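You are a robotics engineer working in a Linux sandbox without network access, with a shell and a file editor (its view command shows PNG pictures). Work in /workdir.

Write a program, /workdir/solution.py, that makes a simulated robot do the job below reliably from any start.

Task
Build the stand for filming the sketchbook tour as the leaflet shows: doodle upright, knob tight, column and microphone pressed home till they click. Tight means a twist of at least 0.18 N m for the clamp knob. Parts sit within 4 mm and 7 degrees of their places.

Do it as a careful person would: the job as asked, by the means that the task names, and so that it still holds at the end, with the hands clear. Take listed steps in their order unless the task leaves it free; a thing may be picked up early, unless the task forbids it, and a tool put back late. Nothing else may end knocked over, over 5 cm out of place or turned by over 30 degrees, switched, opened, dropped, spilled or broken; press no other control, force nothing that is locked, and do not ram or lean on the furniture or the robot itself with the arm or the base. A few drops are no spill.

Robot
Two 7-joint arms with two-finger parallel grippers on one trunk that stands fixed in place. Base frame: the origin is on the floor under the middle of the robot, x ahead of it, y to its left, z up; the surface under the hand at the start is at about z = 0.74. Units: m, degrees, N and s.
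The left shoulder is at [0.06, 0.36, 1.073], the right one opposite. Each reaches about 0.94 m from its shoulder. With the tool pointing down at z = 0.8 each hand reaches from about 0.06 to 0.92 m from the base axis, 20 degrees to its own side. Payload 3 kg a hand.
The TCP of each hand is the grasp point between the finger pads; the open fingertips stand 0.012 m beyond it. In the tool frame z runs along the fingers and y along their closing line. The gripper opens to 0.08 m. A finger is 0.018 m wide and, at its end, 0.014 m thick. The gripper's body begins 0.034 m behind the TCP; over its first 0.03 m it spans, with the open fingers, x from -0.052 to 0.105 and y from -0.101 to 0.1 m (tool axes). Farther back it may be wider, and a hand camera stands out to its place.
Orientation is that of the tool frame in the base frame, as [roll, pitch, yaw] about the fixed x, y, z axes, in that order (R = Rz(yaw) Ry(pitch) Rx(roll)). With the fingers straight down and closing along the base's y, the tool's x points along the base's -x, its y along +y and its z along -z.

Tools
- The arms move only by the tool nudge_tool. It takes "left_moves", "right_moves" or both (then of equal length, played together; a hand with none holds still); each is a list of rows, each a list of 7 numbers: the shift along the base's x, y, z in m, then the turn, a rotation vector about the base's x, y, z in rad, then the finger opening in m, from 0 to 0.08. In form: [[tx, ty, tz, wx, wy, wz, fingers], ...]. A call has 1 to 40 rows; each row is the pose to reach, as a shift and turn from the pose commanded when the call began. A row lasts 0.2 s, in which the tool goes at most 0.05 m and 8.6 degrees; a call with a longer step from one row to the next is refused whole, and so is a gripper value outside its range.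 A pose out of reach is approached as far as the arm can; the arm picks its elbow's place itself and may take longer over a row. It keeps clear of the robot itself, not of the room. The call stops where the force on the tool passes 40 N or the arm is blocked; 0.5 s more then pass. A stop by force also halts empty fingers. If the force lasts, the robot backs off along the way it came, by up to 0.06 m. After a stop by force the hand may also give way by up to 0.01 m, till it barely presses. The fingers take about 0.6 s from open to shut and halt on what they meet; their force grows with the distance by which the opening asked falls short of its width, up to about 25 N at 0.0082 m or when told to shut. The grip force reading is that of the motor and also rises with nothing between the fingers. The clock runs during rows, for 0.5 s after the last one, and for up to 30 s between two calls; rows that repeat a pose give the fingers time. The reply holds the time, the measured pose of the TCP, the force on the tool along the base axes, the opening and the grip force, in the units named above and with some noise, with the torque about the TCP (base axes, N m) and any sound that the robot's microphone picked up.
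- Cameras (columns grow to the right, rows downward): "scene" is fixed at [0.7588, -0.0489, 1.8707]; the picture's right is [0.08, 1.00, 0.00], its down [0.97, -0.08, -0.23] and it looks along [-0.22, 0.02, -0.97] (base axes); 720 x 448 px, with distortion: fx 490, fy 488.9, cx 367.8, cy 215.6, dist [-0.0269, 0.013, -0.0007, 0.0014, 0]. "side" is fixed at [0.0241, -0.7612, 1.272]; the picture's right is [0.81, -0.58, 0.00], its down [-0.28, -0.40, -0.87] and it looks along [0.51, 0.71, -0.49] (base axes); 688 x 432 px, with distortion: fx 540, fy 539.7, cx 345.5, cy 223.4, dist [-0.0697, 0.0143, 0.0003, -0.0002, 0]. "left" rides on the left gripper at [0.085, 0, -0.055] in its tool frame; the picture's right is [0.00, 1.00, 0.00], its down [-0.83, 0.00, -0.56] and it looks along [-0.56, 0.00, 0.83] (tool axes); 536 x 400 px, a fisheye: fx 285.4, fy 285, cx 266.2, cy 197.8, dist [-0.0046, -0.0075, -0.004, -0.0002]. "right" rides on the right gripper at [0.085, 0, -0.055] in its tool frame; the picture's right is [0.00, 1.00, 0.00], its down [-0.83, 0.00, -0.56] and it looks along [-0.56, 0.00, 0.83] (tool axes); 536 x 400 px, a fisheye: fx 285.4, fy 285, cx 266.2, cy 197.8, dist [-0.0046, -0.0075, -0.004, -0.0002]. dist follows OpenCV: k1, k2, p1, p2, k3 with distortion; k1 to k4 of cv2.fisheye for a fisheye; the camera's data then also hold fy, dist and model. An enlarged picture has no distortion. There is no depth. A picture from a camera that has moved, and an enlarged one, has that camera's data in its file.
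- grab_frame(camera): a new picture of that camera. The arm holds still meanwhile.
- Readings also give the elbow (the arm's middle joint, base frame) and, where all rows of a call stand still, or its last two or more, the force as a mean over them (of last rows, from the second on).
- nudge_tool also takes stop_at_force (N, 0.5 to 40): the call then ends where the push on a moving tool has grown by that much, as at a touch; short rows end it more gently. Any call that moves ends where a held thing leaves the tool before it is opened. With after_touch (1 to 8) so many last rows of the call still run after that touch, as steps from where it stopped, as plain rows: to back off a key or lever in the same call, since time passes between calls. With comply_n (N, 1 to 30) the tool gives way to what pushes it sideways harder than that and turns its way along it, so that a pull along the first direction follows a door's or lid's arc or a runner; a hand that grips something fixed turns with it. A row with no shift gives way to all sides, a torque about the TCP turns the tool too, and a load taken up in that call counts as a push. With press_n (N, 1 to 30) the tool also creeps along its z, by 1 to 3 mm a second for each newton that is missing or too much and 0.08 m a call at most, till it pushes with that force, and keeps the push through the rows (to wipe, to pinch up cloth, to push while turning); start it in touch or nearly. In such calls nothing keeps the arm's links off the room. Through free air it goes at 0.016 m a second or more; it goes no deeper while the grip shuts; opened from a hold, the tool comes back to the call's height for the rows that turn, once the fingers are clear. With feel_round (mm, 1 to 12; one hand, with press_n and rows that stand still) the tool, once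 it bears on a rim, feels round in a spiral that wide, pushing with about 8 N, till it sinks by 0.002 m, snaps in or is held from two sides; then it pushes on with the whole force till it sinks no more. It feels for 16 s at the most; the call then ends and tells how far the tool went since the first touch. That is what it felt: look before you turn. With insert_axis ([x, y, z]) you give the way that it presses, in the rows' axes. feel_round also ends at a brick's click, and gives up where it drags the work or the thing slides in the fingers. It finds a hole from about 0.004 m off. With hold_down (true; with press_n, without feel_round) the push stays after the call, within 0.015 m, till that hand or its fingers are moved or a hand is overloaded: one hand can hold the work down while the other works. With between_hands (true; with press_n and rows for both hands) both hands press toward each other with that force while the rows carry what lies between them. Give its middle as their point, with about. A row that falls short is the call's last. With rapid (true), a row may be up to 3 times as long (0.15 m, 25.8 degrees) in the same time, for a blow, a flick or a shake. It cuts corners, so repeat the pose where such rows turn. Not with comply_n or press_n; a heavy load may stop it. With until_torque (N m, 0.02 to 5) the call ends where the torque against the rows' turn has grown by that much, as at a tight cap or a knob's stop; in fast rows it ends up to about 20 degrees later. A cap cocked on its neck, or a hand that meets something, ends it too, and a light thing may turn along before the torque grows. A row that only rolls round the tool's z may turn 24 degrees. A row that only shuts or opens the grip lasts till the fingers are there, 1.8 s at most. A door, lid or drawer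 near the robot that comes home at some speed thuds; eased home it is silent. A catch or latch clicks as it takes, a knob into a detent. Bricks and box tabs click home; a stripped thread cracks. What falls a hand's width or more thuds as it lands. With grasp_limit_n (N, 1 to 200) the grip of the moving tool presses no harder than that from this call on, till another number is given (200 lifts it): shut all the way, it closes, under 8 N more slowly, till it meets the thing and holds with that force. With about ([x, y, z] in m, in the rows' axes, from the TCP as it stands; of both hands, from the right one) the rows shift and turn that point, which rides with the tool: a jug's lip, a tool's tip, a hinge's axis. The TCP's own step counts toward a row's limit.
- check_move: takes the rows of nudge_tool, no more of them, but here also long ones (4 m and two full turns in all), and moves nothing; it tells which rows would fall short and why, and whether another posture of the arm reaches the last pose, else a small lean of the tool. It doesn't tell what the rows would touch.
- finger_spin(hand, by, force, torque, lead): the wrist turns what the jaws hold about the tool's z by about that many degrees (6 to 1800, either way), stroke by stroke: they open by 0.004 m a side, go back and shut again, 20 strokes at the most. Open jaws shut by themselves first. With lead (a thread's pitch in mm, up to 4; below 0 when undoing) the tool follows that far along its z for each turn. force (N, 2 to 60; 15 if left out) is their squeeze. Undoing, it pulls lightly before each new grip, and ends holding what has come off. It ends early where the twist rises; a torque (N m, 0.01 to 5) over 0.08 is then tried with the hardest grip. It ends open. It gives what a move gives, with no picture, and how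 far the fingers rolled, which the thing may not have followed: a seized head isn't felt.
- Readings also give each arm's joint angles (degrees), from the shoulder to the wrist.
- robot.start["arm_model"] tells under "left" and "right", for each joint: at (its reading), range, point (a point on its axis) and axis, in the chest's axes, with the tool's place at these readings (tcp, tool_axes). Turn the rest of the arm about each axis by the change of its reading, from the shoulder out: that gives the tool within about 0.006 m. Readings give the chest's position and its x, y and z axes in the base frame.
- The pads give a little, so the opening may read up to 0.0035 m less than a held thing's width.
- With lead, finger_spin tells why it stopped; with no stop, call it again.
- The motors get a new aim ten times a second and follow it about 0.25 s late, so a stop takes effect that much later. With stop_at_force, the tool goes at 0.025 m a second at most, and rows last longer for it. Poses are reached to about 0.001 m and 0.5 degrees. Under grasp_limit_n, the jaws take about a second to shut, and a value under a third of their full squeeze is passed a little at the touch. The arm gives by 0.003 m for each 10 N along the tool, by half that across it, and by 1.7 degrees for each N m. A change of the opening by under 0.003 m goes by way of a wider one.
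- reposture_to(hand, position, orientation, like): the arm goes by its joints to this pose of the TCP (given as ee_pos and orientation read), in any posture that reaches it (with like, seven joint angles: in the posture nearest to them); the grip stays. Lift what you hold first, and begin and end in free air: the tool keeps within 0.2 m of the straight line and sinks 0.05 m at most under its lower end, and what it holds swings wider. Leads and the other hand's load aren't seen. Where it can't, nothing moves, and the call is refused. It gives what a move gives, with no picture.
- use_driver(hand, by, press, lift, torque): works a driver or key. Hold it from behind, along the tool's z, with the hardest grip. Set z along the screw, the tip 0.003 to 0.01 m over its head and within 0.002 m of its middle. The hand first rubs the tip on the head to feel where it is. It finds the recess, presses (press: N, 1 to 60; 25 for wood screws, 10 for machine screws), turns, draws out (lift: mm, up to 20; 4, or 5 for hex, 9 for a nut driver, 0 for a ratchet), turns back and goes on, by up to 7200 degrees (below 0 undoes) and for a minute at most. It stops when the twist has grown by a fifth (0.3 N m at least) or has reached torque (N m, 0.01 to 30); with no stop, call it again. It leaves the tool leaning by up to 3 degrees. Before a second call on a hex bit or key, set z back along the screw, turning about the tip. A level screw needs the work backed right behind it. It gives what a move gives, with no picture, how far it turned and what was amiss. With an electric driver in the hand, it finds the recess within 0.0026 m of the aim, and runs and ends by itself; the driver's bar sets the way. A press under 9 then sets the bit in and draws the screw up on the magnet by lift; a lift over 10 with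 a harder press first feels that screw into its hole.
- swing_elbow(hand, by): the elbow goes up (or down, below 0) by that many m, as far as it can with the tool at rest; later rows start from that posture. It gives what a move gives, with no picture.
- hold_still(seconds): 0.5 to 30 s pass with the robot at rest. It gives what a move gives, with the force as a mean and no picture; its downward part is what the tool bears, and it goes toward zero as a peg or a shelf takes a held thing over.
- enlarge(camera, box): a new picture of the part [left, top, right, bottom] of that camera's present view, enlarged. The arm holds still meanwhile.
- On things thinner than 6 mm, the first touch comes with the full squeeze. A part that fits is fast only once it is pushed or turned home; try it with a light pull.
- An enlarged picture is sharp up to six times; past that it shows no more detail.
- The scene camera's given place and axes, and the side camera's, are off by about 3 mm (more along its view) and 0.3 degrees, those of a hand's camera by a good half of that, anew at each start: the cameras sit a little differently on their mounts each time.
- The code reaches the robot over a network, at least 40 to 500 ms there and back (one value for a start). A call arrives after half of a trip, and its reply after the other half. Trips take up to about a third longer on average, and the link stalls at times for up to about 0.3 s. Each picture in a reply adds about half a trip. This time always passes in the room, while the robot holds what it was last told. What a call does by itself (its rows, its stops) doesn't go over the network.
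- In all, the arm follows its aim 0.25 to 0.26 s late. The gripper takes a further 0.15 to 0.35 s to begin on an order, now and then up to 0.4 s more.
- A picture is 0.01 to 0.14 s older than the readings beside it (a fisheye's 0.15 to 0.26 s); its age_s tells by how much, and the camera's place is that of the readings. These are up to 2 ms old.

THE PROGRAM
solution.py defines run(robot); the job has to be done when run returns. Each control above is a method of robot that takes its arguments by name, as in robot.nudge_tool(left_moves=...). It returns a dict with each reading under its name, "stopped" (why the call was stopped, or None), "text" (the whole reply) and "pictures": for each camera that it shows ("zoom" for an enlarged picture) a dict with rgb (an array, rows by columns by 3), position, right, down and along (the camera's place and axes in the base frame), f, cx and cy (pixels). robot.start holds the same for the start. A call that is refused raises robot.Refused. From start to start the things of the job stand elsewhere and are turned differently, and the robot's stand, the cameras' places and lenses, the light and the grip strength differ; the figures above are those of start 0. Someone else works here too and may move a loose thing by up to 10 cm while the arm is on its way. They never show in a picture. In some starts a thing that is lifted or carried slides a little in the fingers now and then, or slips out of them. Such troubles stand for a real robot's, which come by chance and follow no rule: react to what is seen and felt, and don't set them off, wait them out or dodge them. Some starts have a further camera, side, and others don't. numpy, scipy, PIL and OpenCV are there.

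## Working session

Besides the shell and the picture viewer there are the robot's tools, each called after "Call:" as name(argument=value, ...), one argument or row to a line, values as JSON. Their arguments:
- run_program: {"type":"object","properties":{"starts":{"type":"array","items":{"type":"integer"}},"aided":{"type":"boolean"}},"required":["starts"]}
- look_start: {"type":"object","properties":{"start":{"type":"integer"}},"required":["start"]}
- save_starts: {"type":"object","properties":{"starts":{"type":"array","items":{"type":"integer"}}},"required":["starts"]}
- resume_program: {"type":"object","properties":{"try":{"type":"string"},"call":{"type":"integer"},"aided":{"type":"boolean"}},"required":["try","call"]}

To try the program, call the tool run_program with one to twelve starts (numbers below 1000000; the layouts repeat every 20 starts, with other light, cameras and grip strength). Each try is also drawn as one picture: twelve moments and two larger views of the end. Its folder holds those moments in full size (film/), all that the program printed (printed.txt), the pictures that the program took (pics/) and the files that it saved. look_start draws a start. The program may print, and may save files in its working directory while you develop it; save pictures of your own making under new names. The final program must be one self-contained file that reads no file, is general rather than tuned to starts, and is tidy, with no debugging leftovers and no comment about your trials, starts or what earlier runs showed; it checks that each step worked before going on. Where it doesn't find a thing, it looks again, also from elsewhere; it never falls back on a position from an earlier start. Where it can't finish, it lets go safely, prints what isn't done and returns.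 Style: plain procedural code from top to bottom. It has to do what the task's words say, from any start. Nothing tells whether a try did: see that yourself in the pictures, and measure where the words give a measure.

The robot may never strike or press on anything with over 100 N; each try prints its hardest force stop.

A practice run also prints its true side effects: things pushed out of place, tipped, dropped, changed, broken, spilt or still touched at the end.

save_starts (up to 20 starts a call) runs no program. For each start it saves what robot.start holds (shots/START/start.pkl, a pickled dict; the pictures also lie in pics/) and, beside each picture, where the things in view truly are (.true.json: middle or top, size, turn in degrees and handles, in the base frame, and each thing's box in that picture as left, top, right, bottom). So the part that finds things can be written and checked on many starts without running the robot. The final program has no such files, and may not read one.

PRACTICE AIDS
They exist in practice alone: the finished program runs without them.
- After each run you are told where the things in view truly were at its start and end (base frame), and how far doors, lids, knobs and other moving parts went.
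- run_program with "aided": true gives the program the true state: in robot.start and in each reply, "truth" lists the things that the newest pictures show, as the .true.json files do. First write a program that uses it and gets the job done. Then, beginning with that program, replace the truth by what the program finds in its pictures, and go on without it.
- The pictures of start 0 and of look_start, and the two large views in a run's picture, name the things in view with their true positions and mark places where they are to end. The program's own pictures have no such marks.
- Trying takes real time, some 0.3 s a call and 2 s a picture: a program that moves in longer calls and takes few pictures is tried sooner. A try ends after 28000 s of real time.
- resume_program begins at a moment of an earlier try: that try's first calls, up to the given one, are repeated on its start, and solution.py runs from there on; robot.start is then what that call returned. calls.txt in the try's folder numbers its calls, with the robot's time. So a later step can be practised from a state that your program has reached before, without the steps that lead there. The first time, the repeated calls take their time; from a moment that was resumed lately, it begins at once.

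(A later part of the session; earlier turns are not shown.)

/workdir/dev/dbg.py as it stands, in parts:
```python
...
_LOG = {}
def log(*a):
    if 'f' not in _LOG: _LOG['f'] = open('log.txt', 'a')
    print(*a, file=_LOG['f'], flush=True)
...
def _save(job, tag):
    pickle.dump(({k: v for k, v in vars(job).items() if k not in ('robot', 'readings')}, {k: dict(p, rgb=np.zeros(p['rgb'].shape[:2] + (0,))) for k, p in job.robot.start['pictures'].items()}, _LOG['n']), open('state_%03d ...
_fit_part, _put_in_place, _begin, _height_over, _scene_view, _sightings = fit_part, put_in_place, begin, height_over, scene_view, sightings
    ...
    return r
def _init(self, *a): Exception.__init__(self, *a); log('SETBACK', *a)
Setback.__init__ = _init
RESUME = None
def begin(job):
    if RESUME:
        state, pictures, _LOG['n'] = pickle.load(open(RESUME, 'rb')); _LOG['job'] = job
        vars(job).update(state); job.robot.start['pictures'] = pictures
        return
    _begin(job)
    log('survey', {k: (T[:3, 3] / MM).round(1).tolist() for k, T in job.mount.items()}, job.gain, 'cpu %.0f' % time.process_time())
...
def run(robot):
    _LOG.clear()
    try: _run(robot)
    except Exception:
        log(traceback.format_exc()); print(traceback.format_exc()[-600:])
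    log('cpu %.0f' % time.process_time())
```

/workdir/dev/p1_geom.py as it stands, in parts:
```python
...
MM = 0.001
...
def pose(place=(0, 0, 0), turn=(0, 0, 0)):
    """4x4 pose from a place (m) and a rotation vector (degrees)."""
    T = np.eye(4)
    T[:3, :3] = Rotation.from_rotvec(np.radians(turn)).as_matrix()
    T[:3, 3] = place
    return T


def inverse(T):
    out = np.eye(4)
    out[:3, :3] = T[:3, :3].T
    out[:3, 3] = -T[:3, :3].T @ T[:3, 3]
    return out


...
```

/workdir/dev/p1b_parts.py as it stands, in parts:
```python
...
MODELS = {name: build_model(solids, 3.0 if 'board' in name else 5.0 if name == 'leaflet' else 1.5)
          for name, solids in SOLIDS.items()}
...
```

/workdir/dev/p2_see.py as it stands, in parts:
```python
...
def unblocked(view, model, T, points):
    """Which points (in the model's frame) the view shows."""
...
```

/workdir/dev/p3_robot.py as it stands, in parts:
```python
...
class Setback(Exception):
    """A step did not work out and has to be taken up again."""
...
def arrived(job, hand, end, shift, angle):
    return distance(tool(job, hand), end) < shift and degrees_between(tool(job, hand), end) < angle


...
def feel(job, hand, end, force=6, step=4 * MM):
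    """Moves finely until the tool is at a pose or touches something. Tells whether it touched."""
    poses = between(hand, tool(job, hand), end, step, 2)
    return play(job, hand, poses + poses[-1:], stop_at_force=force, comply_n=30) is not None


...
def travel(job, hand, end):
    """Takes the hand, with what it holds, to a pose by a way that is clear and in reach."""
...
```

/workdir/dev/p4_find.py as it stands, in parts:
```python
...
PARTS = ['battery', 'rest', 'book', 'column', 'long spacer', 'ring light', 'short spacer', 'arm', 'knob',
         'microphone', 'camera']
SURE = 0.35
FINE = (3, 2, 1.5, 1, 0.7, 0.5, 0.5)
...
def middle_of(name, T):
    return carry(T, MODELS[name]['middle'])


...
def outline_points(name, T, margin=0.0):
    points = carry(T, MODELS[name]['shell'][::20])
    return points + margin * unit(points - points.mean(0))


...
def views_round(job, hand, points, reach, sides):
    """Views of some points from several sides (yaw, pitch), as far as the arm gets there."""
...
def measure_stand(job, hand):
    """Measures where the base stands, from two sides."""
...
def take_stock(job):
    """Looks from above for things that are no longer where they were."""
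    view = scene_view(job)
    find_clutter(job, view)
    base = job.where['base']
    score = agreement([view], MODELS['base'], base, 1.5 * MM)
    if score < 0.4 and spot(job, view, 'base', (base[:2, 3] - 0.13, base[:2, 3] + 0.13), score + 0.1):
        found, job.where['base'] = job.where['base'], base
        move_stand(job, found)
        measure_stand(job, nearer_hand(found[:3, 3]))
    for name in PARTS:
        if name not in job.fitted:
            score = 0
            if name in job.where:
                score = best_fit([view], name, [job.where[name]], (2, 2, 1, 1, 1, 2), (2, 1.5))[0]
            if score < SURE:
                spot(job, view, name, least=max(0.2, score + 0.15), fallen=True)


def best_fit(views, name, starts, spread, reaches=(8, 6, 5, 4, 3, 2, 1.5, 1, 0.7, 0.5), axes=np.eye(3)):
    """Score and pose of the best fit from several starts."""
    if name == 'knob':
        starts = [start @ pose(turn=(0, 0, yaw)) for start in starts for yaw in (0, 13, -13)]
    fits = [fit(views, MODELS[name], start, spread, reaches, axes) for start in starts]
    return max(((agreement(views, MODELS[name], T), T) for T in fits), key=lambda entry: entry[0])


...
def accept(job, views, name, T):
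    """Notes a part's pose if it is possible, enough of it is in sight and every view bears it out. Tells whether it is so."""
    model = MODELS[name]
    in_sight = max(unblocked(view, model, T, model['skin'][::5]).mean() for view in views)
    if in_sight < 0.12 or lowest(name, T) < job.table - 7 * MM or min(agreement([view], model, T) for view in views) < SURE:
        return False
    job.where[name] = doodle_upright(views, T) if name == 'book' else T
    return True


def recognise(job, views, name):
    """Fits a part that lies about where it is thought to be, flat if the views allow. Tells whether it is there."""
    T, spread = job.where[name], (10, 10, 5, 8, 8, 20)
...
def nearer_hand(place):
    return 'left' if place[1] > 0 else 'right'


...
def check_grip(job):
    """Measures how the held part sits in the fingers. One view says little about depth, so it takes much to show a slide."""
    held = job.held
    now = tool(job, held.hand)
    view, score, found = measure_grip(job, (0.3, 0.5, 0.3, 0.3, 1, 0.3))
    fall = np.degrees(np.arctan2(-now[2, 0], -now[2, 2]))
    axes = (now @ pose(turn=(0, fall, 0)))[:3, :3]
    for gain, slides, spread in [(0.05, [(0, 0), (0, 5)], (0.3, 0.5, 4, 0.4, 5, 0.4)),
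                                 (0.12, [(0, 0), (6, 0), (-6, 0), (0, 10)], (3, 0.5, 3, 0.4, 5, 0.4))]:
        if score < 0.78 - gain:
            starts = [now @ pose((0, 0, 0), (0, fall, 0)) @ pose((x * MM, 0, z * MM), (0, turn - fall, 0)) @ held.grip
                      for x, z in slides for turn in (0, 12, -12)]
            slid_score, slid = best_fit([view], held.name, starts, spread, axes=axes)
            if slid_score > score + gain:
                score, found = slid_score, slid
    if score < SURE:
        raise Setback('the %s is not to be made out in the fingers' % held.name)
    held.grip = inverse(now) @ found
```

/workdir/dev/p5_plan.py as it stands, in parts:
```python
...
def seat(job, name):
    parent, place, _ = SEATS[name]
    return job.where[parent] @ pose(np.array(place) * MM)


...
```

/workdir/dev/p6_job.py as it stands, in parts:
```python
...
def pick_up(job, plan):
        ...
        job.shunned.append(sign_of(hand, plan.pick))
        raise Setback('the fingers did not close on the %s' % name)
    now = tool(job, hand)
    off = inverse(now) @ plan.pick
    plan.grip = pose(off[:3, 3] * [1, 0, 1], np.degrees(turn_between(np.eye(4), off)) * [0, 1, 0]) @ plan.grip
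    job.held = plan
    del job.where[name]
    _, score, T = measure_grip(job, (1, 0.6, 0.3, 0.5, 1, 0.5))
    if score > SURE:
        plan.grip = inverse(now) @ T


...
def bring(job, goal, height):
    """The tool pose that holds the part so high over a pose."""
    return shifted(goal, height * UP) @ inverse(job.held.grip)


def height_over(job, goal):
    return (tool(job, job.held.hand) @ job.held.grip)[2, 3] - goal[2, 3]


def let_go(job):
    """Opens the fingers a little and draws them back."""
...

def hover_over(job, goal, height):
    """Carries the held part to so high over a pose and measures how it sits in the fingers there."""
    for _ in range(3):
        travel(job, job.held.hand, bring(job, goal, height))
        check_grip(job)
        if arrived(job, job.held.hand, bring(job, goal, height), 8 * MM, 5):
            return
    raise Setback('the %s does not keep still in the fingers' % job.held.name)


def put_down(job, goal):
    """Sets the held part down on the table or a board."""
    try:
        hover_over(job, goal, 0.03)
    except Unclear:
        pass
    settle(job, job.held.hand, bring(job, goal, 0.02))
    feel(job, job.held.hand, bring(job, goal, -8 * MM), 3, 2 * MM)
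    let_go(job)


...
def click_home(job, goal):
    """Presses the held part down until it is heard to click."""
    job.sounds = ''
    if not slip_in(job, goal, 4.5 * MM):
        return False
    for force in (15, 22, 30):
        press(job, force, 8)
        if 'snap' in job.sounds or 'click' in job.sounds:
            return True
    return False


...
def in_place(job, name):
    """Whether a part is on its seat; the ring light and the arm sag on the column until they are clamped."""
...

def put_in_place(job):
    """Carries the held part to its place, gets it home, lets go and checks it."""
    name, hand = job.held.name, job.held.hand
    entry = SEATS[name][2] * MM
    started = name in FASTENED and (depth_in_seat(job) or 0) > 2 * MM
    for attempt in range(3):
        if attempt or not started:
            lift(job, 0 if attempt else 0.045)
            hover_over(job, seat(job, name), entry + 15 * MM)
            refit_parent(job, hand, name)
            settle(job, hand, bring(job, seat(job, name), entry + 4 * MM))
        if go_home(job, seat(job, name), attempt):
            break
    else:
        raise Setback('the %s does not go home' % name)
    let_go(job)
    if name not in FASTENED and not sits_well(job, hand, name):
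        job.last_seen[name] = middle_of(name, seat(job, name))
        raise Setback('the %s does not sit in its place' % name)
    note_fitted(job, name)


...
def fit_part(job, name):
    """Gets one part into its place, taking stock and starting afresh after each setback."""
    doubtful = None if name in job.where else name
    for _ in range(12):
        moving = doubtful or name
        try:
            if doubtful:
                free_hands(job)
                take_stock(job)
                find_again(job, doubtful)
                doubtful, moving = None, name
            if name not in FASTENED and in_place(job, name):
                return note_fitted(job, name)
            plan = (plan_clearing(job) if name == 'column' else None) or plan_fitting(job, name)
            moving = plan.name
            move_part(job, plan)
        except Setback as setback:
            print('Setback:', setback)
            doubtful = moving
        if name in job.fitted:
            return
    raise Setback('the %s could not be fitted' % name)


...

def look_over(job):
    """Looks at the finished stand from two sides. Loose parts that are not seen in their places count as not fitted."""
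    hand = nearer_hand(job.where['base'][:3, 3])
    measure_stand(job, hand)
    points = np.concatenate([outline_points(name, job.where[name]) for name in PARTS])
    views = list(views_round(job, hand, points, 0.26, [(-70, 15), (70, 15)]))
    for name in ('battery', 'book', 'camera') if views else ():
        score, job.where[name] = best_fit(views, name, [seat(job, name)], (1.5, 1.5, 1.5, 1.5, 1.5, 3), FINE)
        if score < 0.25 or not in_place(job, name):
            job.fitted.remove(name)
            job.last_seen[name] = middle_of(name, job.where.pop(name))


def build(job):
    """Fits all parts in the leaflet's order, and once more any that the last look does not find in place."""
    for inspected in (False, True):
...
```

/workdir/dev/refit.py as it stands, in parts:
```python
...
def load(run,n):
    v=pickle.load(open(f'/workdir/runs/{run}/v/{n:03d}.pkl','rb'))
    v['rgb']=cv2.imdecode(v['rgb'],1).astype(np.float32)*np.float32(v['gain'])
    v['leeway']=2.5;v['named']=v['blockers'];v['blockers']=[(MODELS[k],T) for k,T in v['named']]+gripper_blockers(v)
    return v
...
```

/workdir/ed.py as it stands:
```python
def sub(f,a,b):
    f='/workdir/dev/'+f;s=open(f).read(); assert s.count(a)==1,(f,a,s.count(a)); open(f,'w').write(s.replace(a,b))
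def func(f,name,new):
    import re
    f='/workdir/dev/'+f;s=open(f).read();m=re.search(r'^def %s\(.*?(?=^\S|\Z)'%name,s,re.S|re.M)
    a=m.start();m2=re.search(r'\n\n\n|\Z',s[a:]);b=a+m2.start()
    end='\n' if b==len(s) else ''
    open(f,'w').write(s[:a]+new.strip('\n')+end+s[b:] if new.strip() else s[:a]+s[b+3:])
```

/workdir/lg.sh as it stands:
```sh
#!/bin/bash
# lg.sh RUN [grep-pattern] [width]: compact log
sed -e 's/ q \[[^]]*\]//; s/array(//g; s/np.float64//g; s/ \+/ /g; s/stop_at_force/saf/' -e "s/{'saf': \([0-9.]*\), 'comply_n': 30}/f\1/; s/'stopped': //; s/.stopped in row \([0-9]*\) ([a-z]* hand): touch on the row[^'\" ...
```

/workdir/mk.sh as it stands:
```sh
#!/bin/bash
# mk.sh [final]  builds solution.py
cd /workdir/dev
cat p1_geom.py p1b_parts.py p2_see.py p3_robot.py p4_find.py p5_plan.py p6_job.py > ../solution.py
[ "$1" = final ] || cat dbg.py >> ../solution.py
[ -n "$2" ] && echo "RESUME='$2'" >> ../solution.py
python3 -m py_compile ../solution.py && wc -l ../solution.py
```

```bash
cd /workdir && cat > /tmp/e1.py <<'EOF'
from ed import *
sub('p4_find.py','''    if score < SURE:
        raise Setback('the %s is not to be made out in the fingers' % held.name)
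    held.grip = inverse(now) @ found''','''    if score > SURE:
        held.grip = inverse(now) @ found
    return score > SURE''')
sub('p4_find.py','''    """Measures how the held part sits in the fingers. One view says little about depth, so it takes much to show a slide."""''',
'''    """Measures how the held part sits in the fingers. Tells whether it was made out.

    One view says little about depth, so a slide has to fit clearly better to be believed."""''')
func('p6_job.py','hover_over','''
def hover_over(job, goal, height):
    """Carries the held part to so high over a pose. Tells whether it is then seen to be there."""
    for _ in range(3):
        travel(job, job.held.hand, bring(job, goal, height))
        if check_grip(job) and arrived(job, job.held.hand, bring(job, goal, height), 8 * MM, 5):
            return True
    return False
''')
func('p6_job.py','put_down','''
def put_down(job, goal):
    """Sets the held part down on the table or a board."""
    hover_over(job, goal, 0.05)
    if not feel(job, job.held.hand, bring(job, goal, 0.02), 4):
        feel(job, job.held.hand, bring(job, goal, -8 * MM), 3, 2 * MM)
    let_go(job)
''')
sub('p6_job.py','''            hover_over(job, seat(job, name), entry + 15 * MM)
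''','''            if not hover_over(job, seat(job, name), entry + 15 * MM):
                raise Setback('the %s has shifted too far in the fingers' % name)
''')
sub('p6_job.py','''            return True
    return False


def screw_tight''','''            return True
    return height_over(job, goal) < 1.2 * MM


def screw_tight''')
sub('p6_job.py','"""Presses the held part down until it is heard to click."""','"""Presses the held part down until it is heard to click or is all the way in."""')
sub('p6_job.py',"doubtful = None if name in job.where else name","doubtful = name if name in job.last_seen else None")
func('p6_job.py','look_over','''
def look_over(job):
    """Looks at the finished stand from two sides. Loose parts that are not seen in their places count as not fitted."""
    hand = nearer_hand(job.where['base'][:3, 3])
    measure_stand(job, hand)
    points = np.concatenate([outline_points(name, job.where[name]) for name in PARTS])
    views = list(views_round(job, hand, points, 0.26, [(-70, 15), (70, 15)]))
    for name in ('battery', 'book', 'camera'):
        model, goal = MODELS[name], seat(job, name)
        if any(unblocked(view, model, goal, model['skin']).mean() > 0.15 for view in views):
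            score, job.where[name] = best_fit(views, name, [goal], (1.5, 1.5, 1.5, 1.5, 1.5, 3), FINE)
            if score < 0.25 or not in_place(job, name):
                job.fitted.remove(name)
                job.last_seen[name] = middle_of(name, goal)
''')
# dbg
sub('dbg.py',"_LOG['n']), open('state_%03d_%s.pkl'","_LOG['n'], {k: v for k, v in job.readings.items() if k not in ('pictures', 'truth', 'arm_model')}), open('state_%03d_%s.pkl'")
sub('dbg.py',"state, pictures, _LOG['n'] = pickle.load(open(RESUME, 'rb'));","state, pictures, _LOG['n'] = pickle.load(open(RESUME, 'rb'))[:3];")
sub('dbg.py',"def _init(self, *a): Exception.__init__(self, *a); log('SETBACK', *a)","""class Cap(BaseException): pass
def _init(self, *a):
    Exception.__init__(self, *a); log('SETBACK', *a)
    _LOG.setdefault('sb', []).append(a[0])
    if 'job' in _LOG: _save(_LOG['job'], 'setback')
    if _LOG['sb'][-9:].count(a[0]) >= (6 if 'slipped' in a[0] else 4) or _LOG.get('n', 0) > 1300: raise Cap()""")
sub('dbg.py',"    except Exception:\n","    except Cap: print('CAPPED'); log('CAPPED')\n    except Exception:\n")
sub('dbg.py',"""def put_in_place(job):
    _save(job, 'held' + job.held.name)
    r = _put_in_place(job)
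""","""def put_in_place(job):
    _save(job, 'held' + job.held.name)
    return _put_in_place(job)
_note_fitted = note_fitted
def note_fitted(job, name):
    r = _note_fitted(job, name)
""")
EOF
PYTHONPATH=. python3 /tmp/e1.py; ./mk.sh; free -m
```

```text
2160 ../solution.py
               total        used        free      shared  buff/cache   available
Mem:            3987         325        3647          13         242        3662
Swap:              0           0           0
```

Call:
run_program(
  starts=[23,24,25,26,27,30,31,33],
  aided=true,
)

```text
start 23: the program ran to its end; ended at 1178 s after 458 calls; force stops 0; side effects: none; picture: runs/016_start23/film.png
truly, at the start (base frame, m): long spacer middle [0.813, 0.063, 0.77], turned -15.0 degrees; ring light middle [0.573, 0.383, 0.757], turned -90.0 degrees; short spacer middle [0.512, -0.005, 0.758], turned -123.0 degrees; camera arm middle [0.744, -0.278, 0.757], turned -28.0 degrees; small camera middle [0.499, 0.163, 0.758], turned 152.0 degrees; battery pack middle [0.551, 0.279, 0.761], turned -38.0 degrees; book rest middle [0.613, -0.192, 0.756], turned -92.0 degrees; open doodle book middle [0.513, -0.298, 0.758], turned -92.0 degrees; square column middle [0.72, 0.332, 0.763], turned -98.0 degrees; clamp knob middle [0.806, -0.153, 0.749], turned 28.0 degrees; microphone middle [0.702, -0.081, 0.761], turned 75.0 degrees; stand parts board middle [0.616, -0.232, 0.747], turned -92.0 degrees; stand parts board middle [0.61, 0.325, 0.749], turned -90.0 degrees; filming stand base middle [0.66, 0.05, 0.762], turned -90.0 degrees
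truly, at the end (base frame, m): long spacer middle [0.73, 0.051, 0.818], turned 89.0 degrees; ring light middle [0.662, 0.052, 0.859], turned -91.0 degrees; short spacer middle [0.731, 0.051, 0.888], turned -91.0 degrees; camera arm middle [0.675, 0.052, 0.916], turned -91.0 degrees; small camera middle [0.631, 0.053, 0.917], turned -91.0 degrees; battery pack middle [0.716, -0.011, 0.766], turned 90.0 degrees; book rest middle [0.63, 0.051, 0.766], turned -90.0 degrees; open doodle book middle [0.63, 0.052, 0.776], turned -90.0 degrees; square column middle [0.73, 0.051, 0.847], turned -91.0 degrees; clamp knob middle [0.73, 0.051, 0.936], turned 1.0 degrees; microphone middle [0.683, 0.051, 0.936], turned 78.0 degrees
Setback: the long spacer slipped out of the fingers
Setback: the knob does not come tight
The stand is built.

start 24: the program ran to its end; ended at 1118 s after 510 calls; force stops 0; side effects: none; picture: runs/016_start24/film.png
truly, at the start (base frame, m): long spacer middle [0.416, -0.263, 0.776], turned 30.0 degrees; ring light middle [0.48, 0.315, 0.757], turned -93.0 degrees; short spacer middle [0.558, -0.381, 0.763], turned -167.0 degrees; camera arm middle [0.527, -0.266, 0.757], turned 14.0 degrees; small camera middle [0.725, 0.281, 0.758], turned 68.0 degrees; battery pack middle [0.371, 0.015, 0.75], turned -124.0 degrees; book rest middle [0.439, -0.475, 0.75], turned -21.0 degrees; open doodle book middle [0.41, -0.345, 0.758], turned -90.0 degrees; square column middle [0.624, 0.257, 0.763], turned -109.0 degrees; clamp knob middle [0.338, -0.152, 0.749], turned 79.0 degrees; microphone middle [0.632, -0.247, 0.767], turned 28.0 degrees; stand parts board middle [0.51, -0.275, 0.747], turned -90.0 degrees;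 filming stand base middle [0.56, 0.0, 0.762], turned -90.0 degrees; yellow t-shirt middle [0.711, -0.578, 0.777], its own corners (two of the hem, then the upper outer ends) [[0.63, -0.534, 0.742], [0.798, -0.509, 0.752], [0.776, -0.564, 0.741], [0.676, -0.579, 0.741]], the middle of its top edge [0.798, -0.639, 0.746], 19% lying open; filming stand leaflet middle [0.824, -0.05, 0.873], turned -88.0 degrees; stand parts board middle [0.514, 0.256, 0.749], turned -93.0 degrees
truly, at the end (base frame, m): long spacer middle [0.63, 0.0, 0.818], turned 90.0 degrees; ring light middle [0.561, 0.0, 0.859], turned -90.0 degrees; short spacer middle [0.63, 0.0, 0.888], turned -90.0 degrees; camera arm middle [0.574, 0.0, 0.916], turned -90.0 degrees; small camera middle [0.531, 0.0, 0.917], turned 90.0 degrees; battery pack middle [0.615, -0.062, 0.766], turned 90.0 degrees; book rest middle [0.53, 0.001, 0.766], turned 90.0 degrees; open doodle book middle [0.53, 0.001, 0.776], turned -90.0 degrees; square column middle [0.63, 0.0, 0.847], turned -90.0 degrees; clamp knob middle [0.63, 0.0, 0.936], turned 37.0 degrees; microphone middle [0.582, 0.0, 0.936], turned 44.0 degrees
Setback: the stand is not where it was
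Setback: the stand is not where it was
The stand is built.

start 25: the program ran to its end; ended at 1175 s after 547 calls; force stops 0; side effects: none; picture: runs/016_start25/film.png
truly, at the start (base frame, m): long spacer middle [0.736, -0.08, 0.77], turned -26.0 degrees; ring light middle [0.541, 0.392, 0.757], turned -91.0 degrees; short spacer middle [0.577, -0.392, 0.758], turned 88.0 degrees; camera arm middle [0.703, -0.334, 0.756], turned 63.0 degrees; small camera middle [0.432, 0.138, 0.758], turned 34.0 degrees; battery pack middle [0.425, 0.026, 0.75], turned -96.0 degrees; book rest middle [0.552, -0.225, 0.756], turned 86.0 degrees; open doodle book middle [0.448, -0.274, 0.758], turned -102.0 degrees; square column middle [0.687, 0.339, 0.763], turned -107.0 degrees; clamp knob middle [0.396, -0.124, 0.749], turned -36.0 degrees; microphone middle [0.581, -0.088, 0.761], turned 134.0 degrees; stand parts board middle [0.577, 0.333, 0.749], turned -91.0 degrees; filming stand base middle [0.61, 0.05, 0.762], turned -90.0 degrees; stand parts board middle [0.56, -0.225, 0.747], turned -102.0 degrees; filming stand leaflet middle [0.881, 0.041, 0.873], turned -93.0 degrees
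truly, at the end (base frame, m): long spacer middle [0.68, 0.049, 0.818], turned 0.0 degrees; ring light middle [0.612, 0.05, 0.859], turned -90.0 degrees; short spacer middle [0.68, 0.049, 0.888], turned 180.0 degrees; camera arm middle [0.625, 0.05, 0.916], turned -90.0 degrees; small camera middle [0.581, 0.049, 0.917], turned 90.0 degrees; battery pack middle [0.666, -0.012, 0.766], turned -90.0 degrees; book rest middle [0.581, 0.05, 0.766], turned 90.0 degrees; open doodle book middle [0.581, 0.051, 0.776], turned -90.0 degrees; square column middle [0.68, 0.05, 0.847], turned -90.0 degrees; clamp knob middle [0.68, 0.05, 0.936], turned -25.0 degrees; microphone middle [0.633, 0.05, 0.936], turned 140.0 degrees
Setback: no grip takes the book toward its place
Setback: the stand is not where it was
Setback: the column is not where it was
Setback: the column is not where it was
Setback: the arm slipped out of the fingers
The stand is built.

start 26: the program ran to its end; ended at 326 s after 123 calls; force stops 0; side effects: none; picture: runs/016_start26/film.png
truly, at the start (base frame, m): long spacer middle [0.349, -0.086, 0.77], turned 141.0 degrees; ring light middle [0.461, 0.283, 0.757], turned -92.0 degrees; short spacer middle [0.779, -0.393, 0.758], turned 8.0 degrees; camera arm middle [0.629, -0.313, 0.757], turned -146.0 degrees; small camera middle [0.489, 0.116, 0.765], turned -178.0 degrees; battery pack middle [0.377, 0.007, 0.75], turned 106.0 degrees; book rest middle [0.459, -0.252, 0.756], turned -167.0 degrees; open doodle book middle [0.41, -0.395, 0.758], turned -90.0 degrees; square column middle [0.606, 0.228, 0.763], turned -118.0 degrees; clamp knob middle [0.452, -0.512, 0.749], turned -122.0 degrees; microphone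 middle [0.677, -0.182, 0.761], turned -56.0 degrees; stand parts board middle [0.51, -0.325, 0.747], turned -90.0 degrees; stand parts board middle [0.496, 0.224, 0.749], turned -92.0 degrees; filming stand base middle [0.56, -0.05, 0.762], turned -90.0 degrees; filming stand leaflet middle [0.829, 0.032, 0.873], turned -90.0 degrees
truly, at the end (base frame, m): long spacer middle [0.349, -0.086, 0.77], turned 141.0 degrees; ring light middle [0.461, 0.283, 0.757], turned -92.0 degrees; short spacer middle [0.779, -0.393, 0.758], turned 8.0 degrees; camera arm middle [0.629, -0.313, 0.757], turned -146.0 degrees; small camera middle [0.489, 0.116, 0.765], turned -178.0 degrees; battery pack middle [0.615, -0.112, 0.766], turned 90.0 degrees; book rest middle [0.459, -0.252, 0.756], turned -167.0 degrees; open doodle book middle [0.41, -0.395, 0.758], turned -90.0 degrees; square column middle [0.606, 0.228, 0.763], turned -118.0 degrees; clamp knob middle [0.452, -0.512, 0.749], turned -122.0 degrees; microphone middle [0.677, -0.182, 0.761], turned -56.0 degrees; stand parts board middle [0.51, -0.325, 0.747], turned -90.0 degrees; filming stand base middle [0.56, -0.05, 0.762], turned -90.0 degrees
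Setback: no grip takes the rest toward its place
Setback: no grip takes the rest toward its place
Setback: no grip takes the rest toward its place
CAPPED

start 27: the program ran to its end; ended at 852 s after 381 calls; force stops 0; side effects: none; picture: runs/016_start27/film.png
truly, at the start (base frame, m): long spacer middle [0.456, -0.171, 0.77], turned 65.0 degrees; ring light middle [0.571, 0.202, 0.757], turned 13.0 degrees; short spacer middle [0.465, -0.095, 0.758], turned -126.0 degrees; camera arm middle [0.715, -0.298, 0.757], turned -175.0 degrees; small camera middle [0.492, -0.039, 0.758], turned 5.0 degrees; battery pack middle [0.462, 0.061, 0.757], turned 144.0 degrees; book rest middle [0.559, -0.593, 0.75], turned 176.0 degrees; open doodle book middle [0.514, -0.418, 0.758], turned -91.0 degrees; square column middle [0.72, 0.182, 0.763], turned -90.0 degrees; clamp knob middle [0.426, -0.402, 0.749], turned 36.0 degrees; microphone middle [0.683, -0.529, 0.761], turned 116.0 degrees; stand parts board middle [0.615, -0.349, 0.747], turned -91.0 degrees; stand parts board middle [0.61, 0.175, 0.749], turned -90.0 degrees; filming stand base middle [0.66, -0.1, 0.762], turned -90.0 degrees; filming stand leaflet middle [0.943, -0.111, 0.873], turned -79.0 degrees
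truly, at the end (base frame, m): long spacer middle [0.73, -0.1, 0.818], turned 90.0 degrees; ring light middle [0.662, -0.1, 0.859], turned -90.0 degrees; short spacer middle [0.731, -0.099, 0.888], turned -90.0 degrees; camera arm middle [0.675, -0.1, 0.916], turned -90.0 degrees; small camera middle [0.631, -0.099, 0.917], turned -90.0 degrees; battery pack middle [0.716, -0.162, 0.766], turned 90.0 degrees; book rest middle [0.631, -0.1, 0.766], turned -90.0 degrees; open doodle book middle [0.631, -0.1, 0.776], turned -90.0 degrees; square column middle [0.73, -0.1, 0.847], turned -90.0 degrees; clamp knob middle [0.73, -0.1, 0.936], turned 19.0 degrees; microphone middle [0.683, -0.1, 0.936], turned -177.0 degrees
Setback: the ring light slipped out of the fingers
The stand is built.

start 30: the program ran to its end; ended at 1023 s after 337 calls; force stops 0; side effects: none; picture: runs/016_start30/film.png
truly, at the start (base frame, m): long spacer middle [0.34, -0.311, 0.776], turned -22.0 degrees; ring light middle [0.332, 0.22, 0.757], turned 35.0 degrees; short spacer middle [0.387, -0.277, 0.763], turned 162.0 degrees; camera arm middle [0.602, -0.342, 0.757], turned -48.0 degrees; small camera middle [0.372, -0.029, 0.758], turned -97.0 degrees; battery pack middle [0.496, 0.162, 0.756], turned 153.0 degrees; book rest middle [0.444, -0.396, 0.756], turned 104.0 degrees; open doodle book middle [0.36, -0.445, 0.758], turned -90.0 degrees; square column middle [0.558, 0.162, 0.763], turned -104.0 degrees; clamp knob middle [0.347, -0.556, 0.749], turned -30.0 degrees; microphone middle [0.64, -0.093, 0.761], turned -137.0 degrees; stand parts board middle [0.46, -0.375, 0.747], turned -90.0 degrees; stand parts board middle [0.448, 0.155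, 0.749], turned -90.0 degrees; filming stand base middle [0.51, -0.1, 0.762], turned -90.0 degrees; yellow t-shirt middle [0.661, -0.678, 0.777], its own corners (two of the hem, then the upper outer ends) [[0.58, -0.634, 0.742], [0.748, -0.609, 0.752], [0.726, -0.664, 0.741], [0.626, -0.679, 0.741]], the middle of its top edge [0.748, -0.739, 0.746], 19% lying open; filming stand leaflet middle [0.794, -0.062, 0.873], turned -89.0 degrees
truly, at the end (base frame, m): long spacer middle [0.34, -0.311, 0.776], turned -22.0 degrees; ring light middle [0.332, 0.22, 0.757], turned 35.0 degrees; short spacer middle [0.387, -0.277, 0.763], turned 162.0 degrees; camera arm middle [0.602, -0.342, 0.757], turned -48.0 degrees; small camera middle [0.372, -0.029, 0.758], turned -97.0 degrees; battery pack middle [0.496, 0.162, 0.756], turned 153.0 degrees; book rest middle [0.444, -0.396, 0.756], turned 104.0 degrees; open doodle book middle [0.36, -0.445, 0.758], turned -90.0 degrees; square column middle [0.558, 0.162, 0.763], turned -104.0 degrees; clamp knob middle [0.347, -0.556, 0.749], turned -30.0 degrees; microphone middle [0.64, -0.093, 0.761], turned -137.0 degrees; stand parts board middle [0.448, 0.155, 0.749], turned -90.0 degrees; filming stand base middle [0.51, -0.1, 0.762], turned -90.0 degrees; filming stand leaflet middle [0.794, -0.062, 0.873], turned -89.0 degrees
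truly, parts that move: door lever turns from 0 (shut) to 40 (open) degrees: -0 at the start, -0 to -0 on the way, -0 at the end
Setback: the long spacer is nowhere to be seen
Setback: no grip takes the battery toward its place
Setback: no grip takes the battery toward its place
Setback: no grip takes the battery toward its place
CAPPED

start 31: the program ran to its end; ended at 803 s after 346 calls; force stops 0; side effects: none; picture: runs/016_start31/film.png
truly, at the start (base frame, m): long spacer middle [0.422, -0.2, 0.77], turned -102.0 degrees; ring light middle [0.503, 0.208, 0.757], turned -91.0 degrees; short spacer middle [0.593, -0.581, 0.758], turned -72.0 degrees; camera arm middle [0.696, -0.342, 0.757], turned 88.0 degrees; small camera middle [0.555, 0.079, 0.765], turned -91.0 degrees; battery pack middle [0.743, 0.09, 0.75], turned -44.0 degrees; book rest middle [0.564, -0.322, 0.756], turned 94.0 degrees; open doodle book middle [0.46, -0.445, 0.758], turned -90.0 degrees; square column middle [0.649, 0.154, 0.763], turned -118.0 degrees; clamp knob middle [0.807, -0.456, 0.749], turned 160.0 degrees; microphone middle [0.762, -0.196, 0.761], turned -117.0 degrees; stand parts board middle [0.539, 0.149, 0.749], turned -91.0 degrees; stand parts board middle [0.56, -0.375, 0.747], turned -90.0 degrees; filming stand base middle [0.61, -0.1, 0.762], turned -90.0 degrees
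truly, at the end (base frame, m): long spacer middle [0.681, -0.1, 0.818], turned 0.0 degrees; ring light middle [0.612, -0.1, 0.859], turned -90.0 degrees; short spacer middle [0.681, -0.101, 0.888], turned 0.0 degrees; camera arm middle [0.625, -0.1, 0.916], turned -90.0 degrees; small camera middle [0.582, -0.1, 0.917], turned -90.0 degrees; battery pack middle [0.666, -0.163, 0.766], turned -90.0 degrees; book rest middle [0.581, -0.1, 0.766], turned 90.0 degrees; open doodle book middle [0.581, -0.1, 0.776], turned -90.0 degrees; square column middle [0.681, -0.1, 0.847], turned -90.0 degrees; clamp knob middle [0.68, -0.1, 0.936], turned 175.0 degrees; microphone middle [0.633, -0.1, 0.936], turned -62.0 degrees
The stand is built.

start 33: the program ran to its end; ended at 903 s after 342 calls; force stops 0; side effects: none; picture: runs/016_start33/film.png
truly, at the start (base frame, m): long spacer middle [0.441, 0.068, 0.77], turned -30.0 degrees; ring light middle [0.499, 0.411, 0.757], turned -90.0 degrees; short spacer middle [0.543, -0.381, 0.758], turned -7.0 degrees; camera arm middle [0.733, -0.13, 0.751], turned 169.0 degrees; small camera middle [0.823, 0.42, 0.758], turned 33.0 degrees; battery pack middle [0.484, 0.263, 0.761], turned -55.0 degrees; book rest middle [0.718, -0.286, 0.75], turned 78.0 degrees; open doodle book middle [0.436, -0.221, 0.758], turned -91.0 degrees; square column middle [0.645, 0.36, 0.763], turned -102.0 degrees; clamp knob middle [0.518, -0.17, 0.755], turned -37.0 degrees; microphone middle [0.603, -0.065, 0.767], turned 69.0 degrees; stand parts board middle [0.537, -0.153, 0.747], turned -91.0 degrees; stand parts board middle [0.535, 0.353, 0.749], turned -90.0 degrees; filming stand base middle [0.61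, 0.1, 0.762], turned -90.0 degrees; yellow t-shirt middle [0.761, -0.478, 0.777], its own corners (two of the hem, then the upper outer ends) [[0.68, -0.434, 0.742], [0.848, -0.409, 0.752], [0.826, -0.464, 0.741], [0.726, -0.479, 0.741]], the middle of its top edge [0.848, -0.539, 0.746], 19% lying open
truly, at the end (base frame, m): long spacer middle [0.441, 0.068, 0.77], turned -30.0 degrees; ring light middle [0.499, 0.411, 0.757], turned -90.0 degrees; short spacer middle [0.543, -0.381, 0.758], turned -7.0 degrees; camera arm middle [0.733, -0.13, 0.751], turned 169.0 degrees; small camera middle [0.823, 0.42, 0.758], turned 33.0 degrees; battery pack middle [0.44, -0.099, 0.761], turned -23.0 degrees; book rest middle [0.718, -0.286, 0.75], turned 78.0 degrees; open doodle book middle [0.436, -0.221, 0.758], turned -91.0 degrees; square column middle [0.645, 0.36, 0.763], turned -106.0 degrees; clamp knob middle [0.518, -0.17, 0.755], turned -37.0 degrees; microphone middle [0.603, -0.065, 0.767], turned 69.0 degrees
Setback: the battery is no longer between the fingers
Giving up: the battery could not be fitted
Not fitted: battery, rest, book, column, long spacer, ring light, short spacer, arm, knob, microphone, camera
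```

```bash
cd /workdir; for r in 23 24 25 26 27 30 31 33; do echo -n "$r: "; grep -E "stop_at_force': 3," runs/016_start$r/log.txt | head -2 | sed -E 's/.*\} \[([^]]*)\] F (\[[^]]*\]).*/\1 \2/; s/ +/ /g' | tr '\n' '|'; grep survey runs/016_start$r/log.txt | cut -c1-100; tail -1 runs/016_start$r/log.txt; done; ./lg.sh 016_start33 'SETBACK|=====|plan|^fit' 170 | head -60
```

```text
23: 660. 51.5 768.2 -45.1 0.2 -0.1 [-0.6, 0.0, 0.4]|660.1 49.6 768.2 45. -0. -0. [-0.3, -0.4, 0.1]|survey {'left': [-1.1, 2.6, -2.6], 'right': [0.9, 0.6, -0.8], 'scene': [8.9, 5.7, -8.5]} {'left': ar
cpu 167
24: 560.2 -0.7 768.4 -44.9 -0.4 -0.1 [0.1, -0.7, 1.1]|559.8 1.2 768.4 45. 0.1 -0.1 [-1.6, 0.2, 1.1]|survey {'left': [-0.1, 0.1, -4.5], 'right': [0.2, 2.1, -2.9], 'scene': [-2.5, -2.9, -5.0]} {'left': 
cpu 282
25: 610.2 49.5 768.4 -45. -0.1 0.1 [-0.8, -0.2, 0.9]|610.3 50.4 768.3 45.1 0.3 0. [0.1, 0.2, -0.8]|survey {'left': [0.5, 0.6, -4.0], 'right': [-0.6, 0.1, -2.4], 'scene': [-0.2, 2.2, -13.7]} {'left': 
cpu 244
26: 560.5 -49.4 768.3 -44.9 -0.1 -0.1 [0.4, -0.4, -1.0]|559.1 -50. 768.4 44.9 0.2 -0.1 [0.6, -0.1, -0.4]|survey {'left': [-0.1, -0.3, -5.2], 'right': [-1.1, 0.7, -5.7], 'scene': [2.7, 7.4, -11.3]} {'left':
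cpu 182
27: 660.3 -99.9 768.3 -45.2 -0. 0. [0.0, 0.5, -0.3]|660.6 -99.7 768.3 45.2 -0.1 0.2 [-0.3, 0.9, 1.3]|survey {'left': [-0.5, -1.7, 0.3], 'right': [-0.6, -0.6, -2.1], 'scene': [1.1, -2.3, 0.6]} {'left': 
cpu 155
30: 510.3 -98.9 768.4 -45.1 0. 0.1 [-0.5, 0.0, -0.4]| 510.6 -100.1 768.4 44.8 -0.1 0.1 [-0.6, 0.2, 1.4]|survey {'left': [-0.8, 3.0, -1.1], 'right': [1.5, 0.6, 1.9], 'scene': [10.4, -3.0, -0.4]} {'left': a
cpu 868
31:  609. -100.4 768.2 -45. -0. 0. [-1.1, -0.1, 1.1]|611.5 -98.8 768.3 45.1 0.1 -0.1 [-0.4, -0.1, -1.1]|survey {'left': [-0.6, -0.2, 0.2], 'right': [-0.1, 1.0, -2.4], 'scene': [2.3, 2.9, -5.0]} {'left': a
cpu 127
33: 610.1 100.2 768.2 -44.8 -0. 0. [-1.4, -0.1, 0.1]|610.6 100.4 768.3 45.1 0. 0. [-0.6, 0.6, 0.2]|survey {'left': [1.0, -0.9, -3.3], 'right': [-1.3, 0.3, 0.2], 'scene': [6.8, 0.2, -5.7]} {'left': ar
cpu 750
fit recognise column v [54, 57] x4 score 0.65 moved [-2.08 0.44 -2.28] [0.26 -0.4 -0.16] err [-1.1 0.8 0.3]
fit recognise column v [54, 57] x4 score 0.65 moved [-2.05 0.42 -2.31] [0.34 2.66 -0.06] err [-1.1 0.8 0.3]
===== battery at call 57 cpu 68
plan battery ('left', 'stand', 'cost 3.6', 'tcp', [-20., 0., 24.]), 'pick', [-144., 1., 0.]), 'place', [0., 0., 0.]), 'fall', (0.0))
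fit recognise battery v [61] x4 score 0.49 moved [5.54 -0.13 9.79] [-0.03 0.02 -0.71] err [7. -1.1 7.2]
fit recognise battery v [61] x4 score 0.54 moved [1.99 1.57 6.22] [14.1 12.85 -0.16] err [3.4 0.6 3.6]
fit recognise battery v [61] x8 score 0.60 moved [0.85 1.91 -0.82] [4.41 6.54 0.17] err [2.3 0.8 2.6]
fit refresh_neighbours left board v [61] x1 score 0.52 moved [-3.77 -0.16 0.01] [-0.01 0.01 -0.49] err
plan battery None
plan battery None
plan battery None
plan battery ('left', 'ASIDE', 'cost 10.6', 'tcp', [-0. , 9.9, 0.1]), 'pick', [-53., -19., -11.]), 'place', [-90., 45., -0.]), 'fall', (0.0))
plan battery None
fit recognise battery v [61, 64] x4 score 0.41 moved [-1.18 -1.59 -0.54] [0.01 -0.03 0.42] err [1.1 -0.7 2.]
fit recognise battery v [61, 64] x4 score 0.85 moved [-2.74 -0.38 -2.29] [0.5 -2.46 -1.19] err [-0.4 0.5 0.3]
plan battery ('left', 'ASIDE', 'cost 10.1', 'tcp', [0. , 9.9, 0.1]), 'pick', [-55., -19., -13.]), 'place', [-90., 45., -0.]), 'fall', (0.0))
fit pick_up battery v [70] x1 score 0.85 moved [-1.04 1.16 0.62] [0.67 0.54 0.03] err [-1.5 1.6 0.9]
fit measure_grip battery v [72] x1 score 0.69 moved [-0.2 0.11 -0.12] [-0.02 1.39 0.] err [-0.2 0.4 0.5]
fit measure_grip battery v [76] x1 score 0.77 moved [-0.16 -0.01 -0.18] [-0.05 0.04 0.03] err [-0.1 -0.8 0.8]
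plan battery None
plan battery None
plan battery ('right', 'ASIDE', 'cost 2.1', 'tcp', [0. , 11.5, 10.]), 'pick', [90., 0., -0.]), 'place', [90., 0., -0.]), 'fall', (0.0))
plan battery None
fit recognise battery v [85] x4 score 0.79 moved [2.29 0.69 -1.16] [0.08 -0.01 0.19] err [1.7 -0.3 -0.2]
fit refresh_neighbours right board v [85] x1 score 0.75 moved [0.95 0.02 0.] [0. 0. 0.04] err
plan battery ('right', 'ASIDE', 'cost 2.1', 'tcp', [0. , 11.5, 10.]), 'pick', [90., 0., -0.]), 'place', [90., 0., -0.]), 'fall', (0.0))
fit recognise battery v [85, 88] x4 score 0.77 moved [-1.27 -1.04 1.81] [0.09 0.09 0.25] err [0.5 -1.3 1.6]
fit recognise battery v [85, 88] x4 score 0.78 moved [-1.25 -0.98 1.76] [0.47 0.58 0.46] err [0.5 -1.3 1.5]
plan battery ('right', 'ASIDE', 'cost 2.1', 'tcp', [0. , 11.5, 10.]), 'pick', [90., 0., 0.]), 'place', [90., 0., -0.]), 'fall', (0.0))
fit pick_up battery v [94] x1 score 0.00 moved [-0.82 -0.17 0.08] [0.01 -0.03 0.09] err [-95.4 -11.5 1.7]
SETBACK the battery is no longer between the fingers
fit take_stock battery v [None] x1 score 0.00 moved [-0.3 0.12 0.01] [-0. -0.05 -0.02] err [-94.9 -11.2 1.6]
fit take_stock rest v [None] x1 score 0.59 moved [0.04 -0.21 -0.4] [-0.1 -0.07 0.03] err [1.6 -1.6 2.1]
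fit take_stock book v [None] x1 score 0.64 moved [0.13 0.03 -0.04] [0.04 -0.63 0.17] err [0. -1.1 1.7]
fit take_stock column v [None] x1 score 0.46 moved [1.72 0.21 -0.24] [-0.28 -2.69 0.11] err [0.6 1. 0.1]
fit take_stock long spacer v [None] x1 score 0.51 moved [-0.01 0.01 -0.03] [0.04 0.04 -0.08] err [-0.4 0.5 2.1]
fit take_stock ring light v [None] x1 score 0.87 moved [-0.03 0.06 -1.01] [-0.19 0.09 -0.02] err [-0.2 2.5 4.9]
fit take_stock short spacer v [None] x1 score 0.56 moved [-0.02 -0.11 -0.13] [-0.19 -0.11 -0.03] err [0.4 -1.6 1.6]
fit take_stock arm v [None] x1 score 0.65 moved [-0.02 0.03 0.07] [-0.26 -0.02 -0.03] err [0.7 0.9 3.7]
fit take_stock knob v [None] x1 score 0.45 moved [0.03 0.02 -0.02] [0.1 0.19 -0.64] err [0. -0.2 2.]
fit take_stock microphone v [None] x1 score 0.60 moved [-0.01 -0.05 -0.08] [-0.55 0.01 0.] err [0.8 -0.3 2.]
fit take_stock camera v [None] x1 score 0.68 moved [-0.05 0.08 -0.38] [0.03 0.42 0.1] err [1.9 1.8 2.4]
fit recognise battery v [110, 113] x4 score 0.75 moved [0.07 0.13 -1.51] [-0.22 -0.01 0.18] err [0.3 -0.4 0.6]
fit recognise battery v [110, 113] x4 score 0.76 moved [0.08 0.06 -1.59] [-0.84 -0.07 0.27] err [0.3 -0.5 0.5]
plan battery None
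plan battery None
plan battery ('right', 'ASIDE', 'cost 4.6', 'tcp', [0. , 11.1, 13.]), 'pick', [90., 15., 0.]), 'place', [90., 15., 0.]), 'fall', (0.0))
plan battery None
fit recognise battery v [116] x4 score 0.79 moved [1.14 0.08 -0.85] [-0.07 0.07 0.24] err [1.4 -0.4 -0.3]
fit refresh_neighbours right board v [116] x1 score 0.75 moved [0.47 -0.16 0.] [0. -0. -0.07] err
fit refresh_neighbours knob v [116] x1 score 0.60 moved [0.78 -1.07 -1.12] [-0.25 0.6 -2.5] err [0.8 -1.3 0.9]
fit refresh_neighbours microphone v [116] x1 score 0.55 moved [1.25 0.44 -1.21] [0.98 -0.39 -0.65] err [2. 0.2 0.9]
plan battery ('right', 'ASIDE', 'cost 4.6', 'tcp', [0. , 11.1, 13.]), 'pick', [90., 15., 0.]), 'place', [90., 15., 0.]), 'fall', (0.0))
fit recognise battery v [116, 119] x4 score 0.77 moved [-1.09 -1.07 1.3] [0.04 0.03 -0.14] err [0.3 -1.4 1.]
fit recognise battery v [116, 119] x4 score 0.77 moved [-1.08 -1.13 1.35] [0.46 0.2 0.08] err [0.3 -1.5 1.]
plan battery ('right', 'ASIDE', 'cost 4.0', 'tcp', [-0. , 11.5, 10.]), 'pick', [90., 0., 0.]), 'place', [90., 0., -0.]), 'fall', (0.0))
fit recognise battery v [116, 119, 122] x4 score 0.77 moved [-0. 0.32 -0.14] [0.01 -0.06 -0.18] err [0.3 -1.1 0.9]
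fit recognise battery v [116, 119, 122] x4 score 0.77 moved [0.04 0.55 -0.37] [-0.76 -0.47 -0.51] err [0.4 -0.9 0.6]
plan battery ('right', 'ASIDE', 'cost 4.0', 'tcp', [-0. , 11.5, 10.]), 'pick', [90., 0., -0.]), 'place', [90., -0., -0.]), 'fall', (0.0))
fit pick_up battery v [126] x1 score 0.84 moved [-0.04 -0.81 1.18] [-0.25 -0.02 0.03] err [0.3 -1.9 2.]
```

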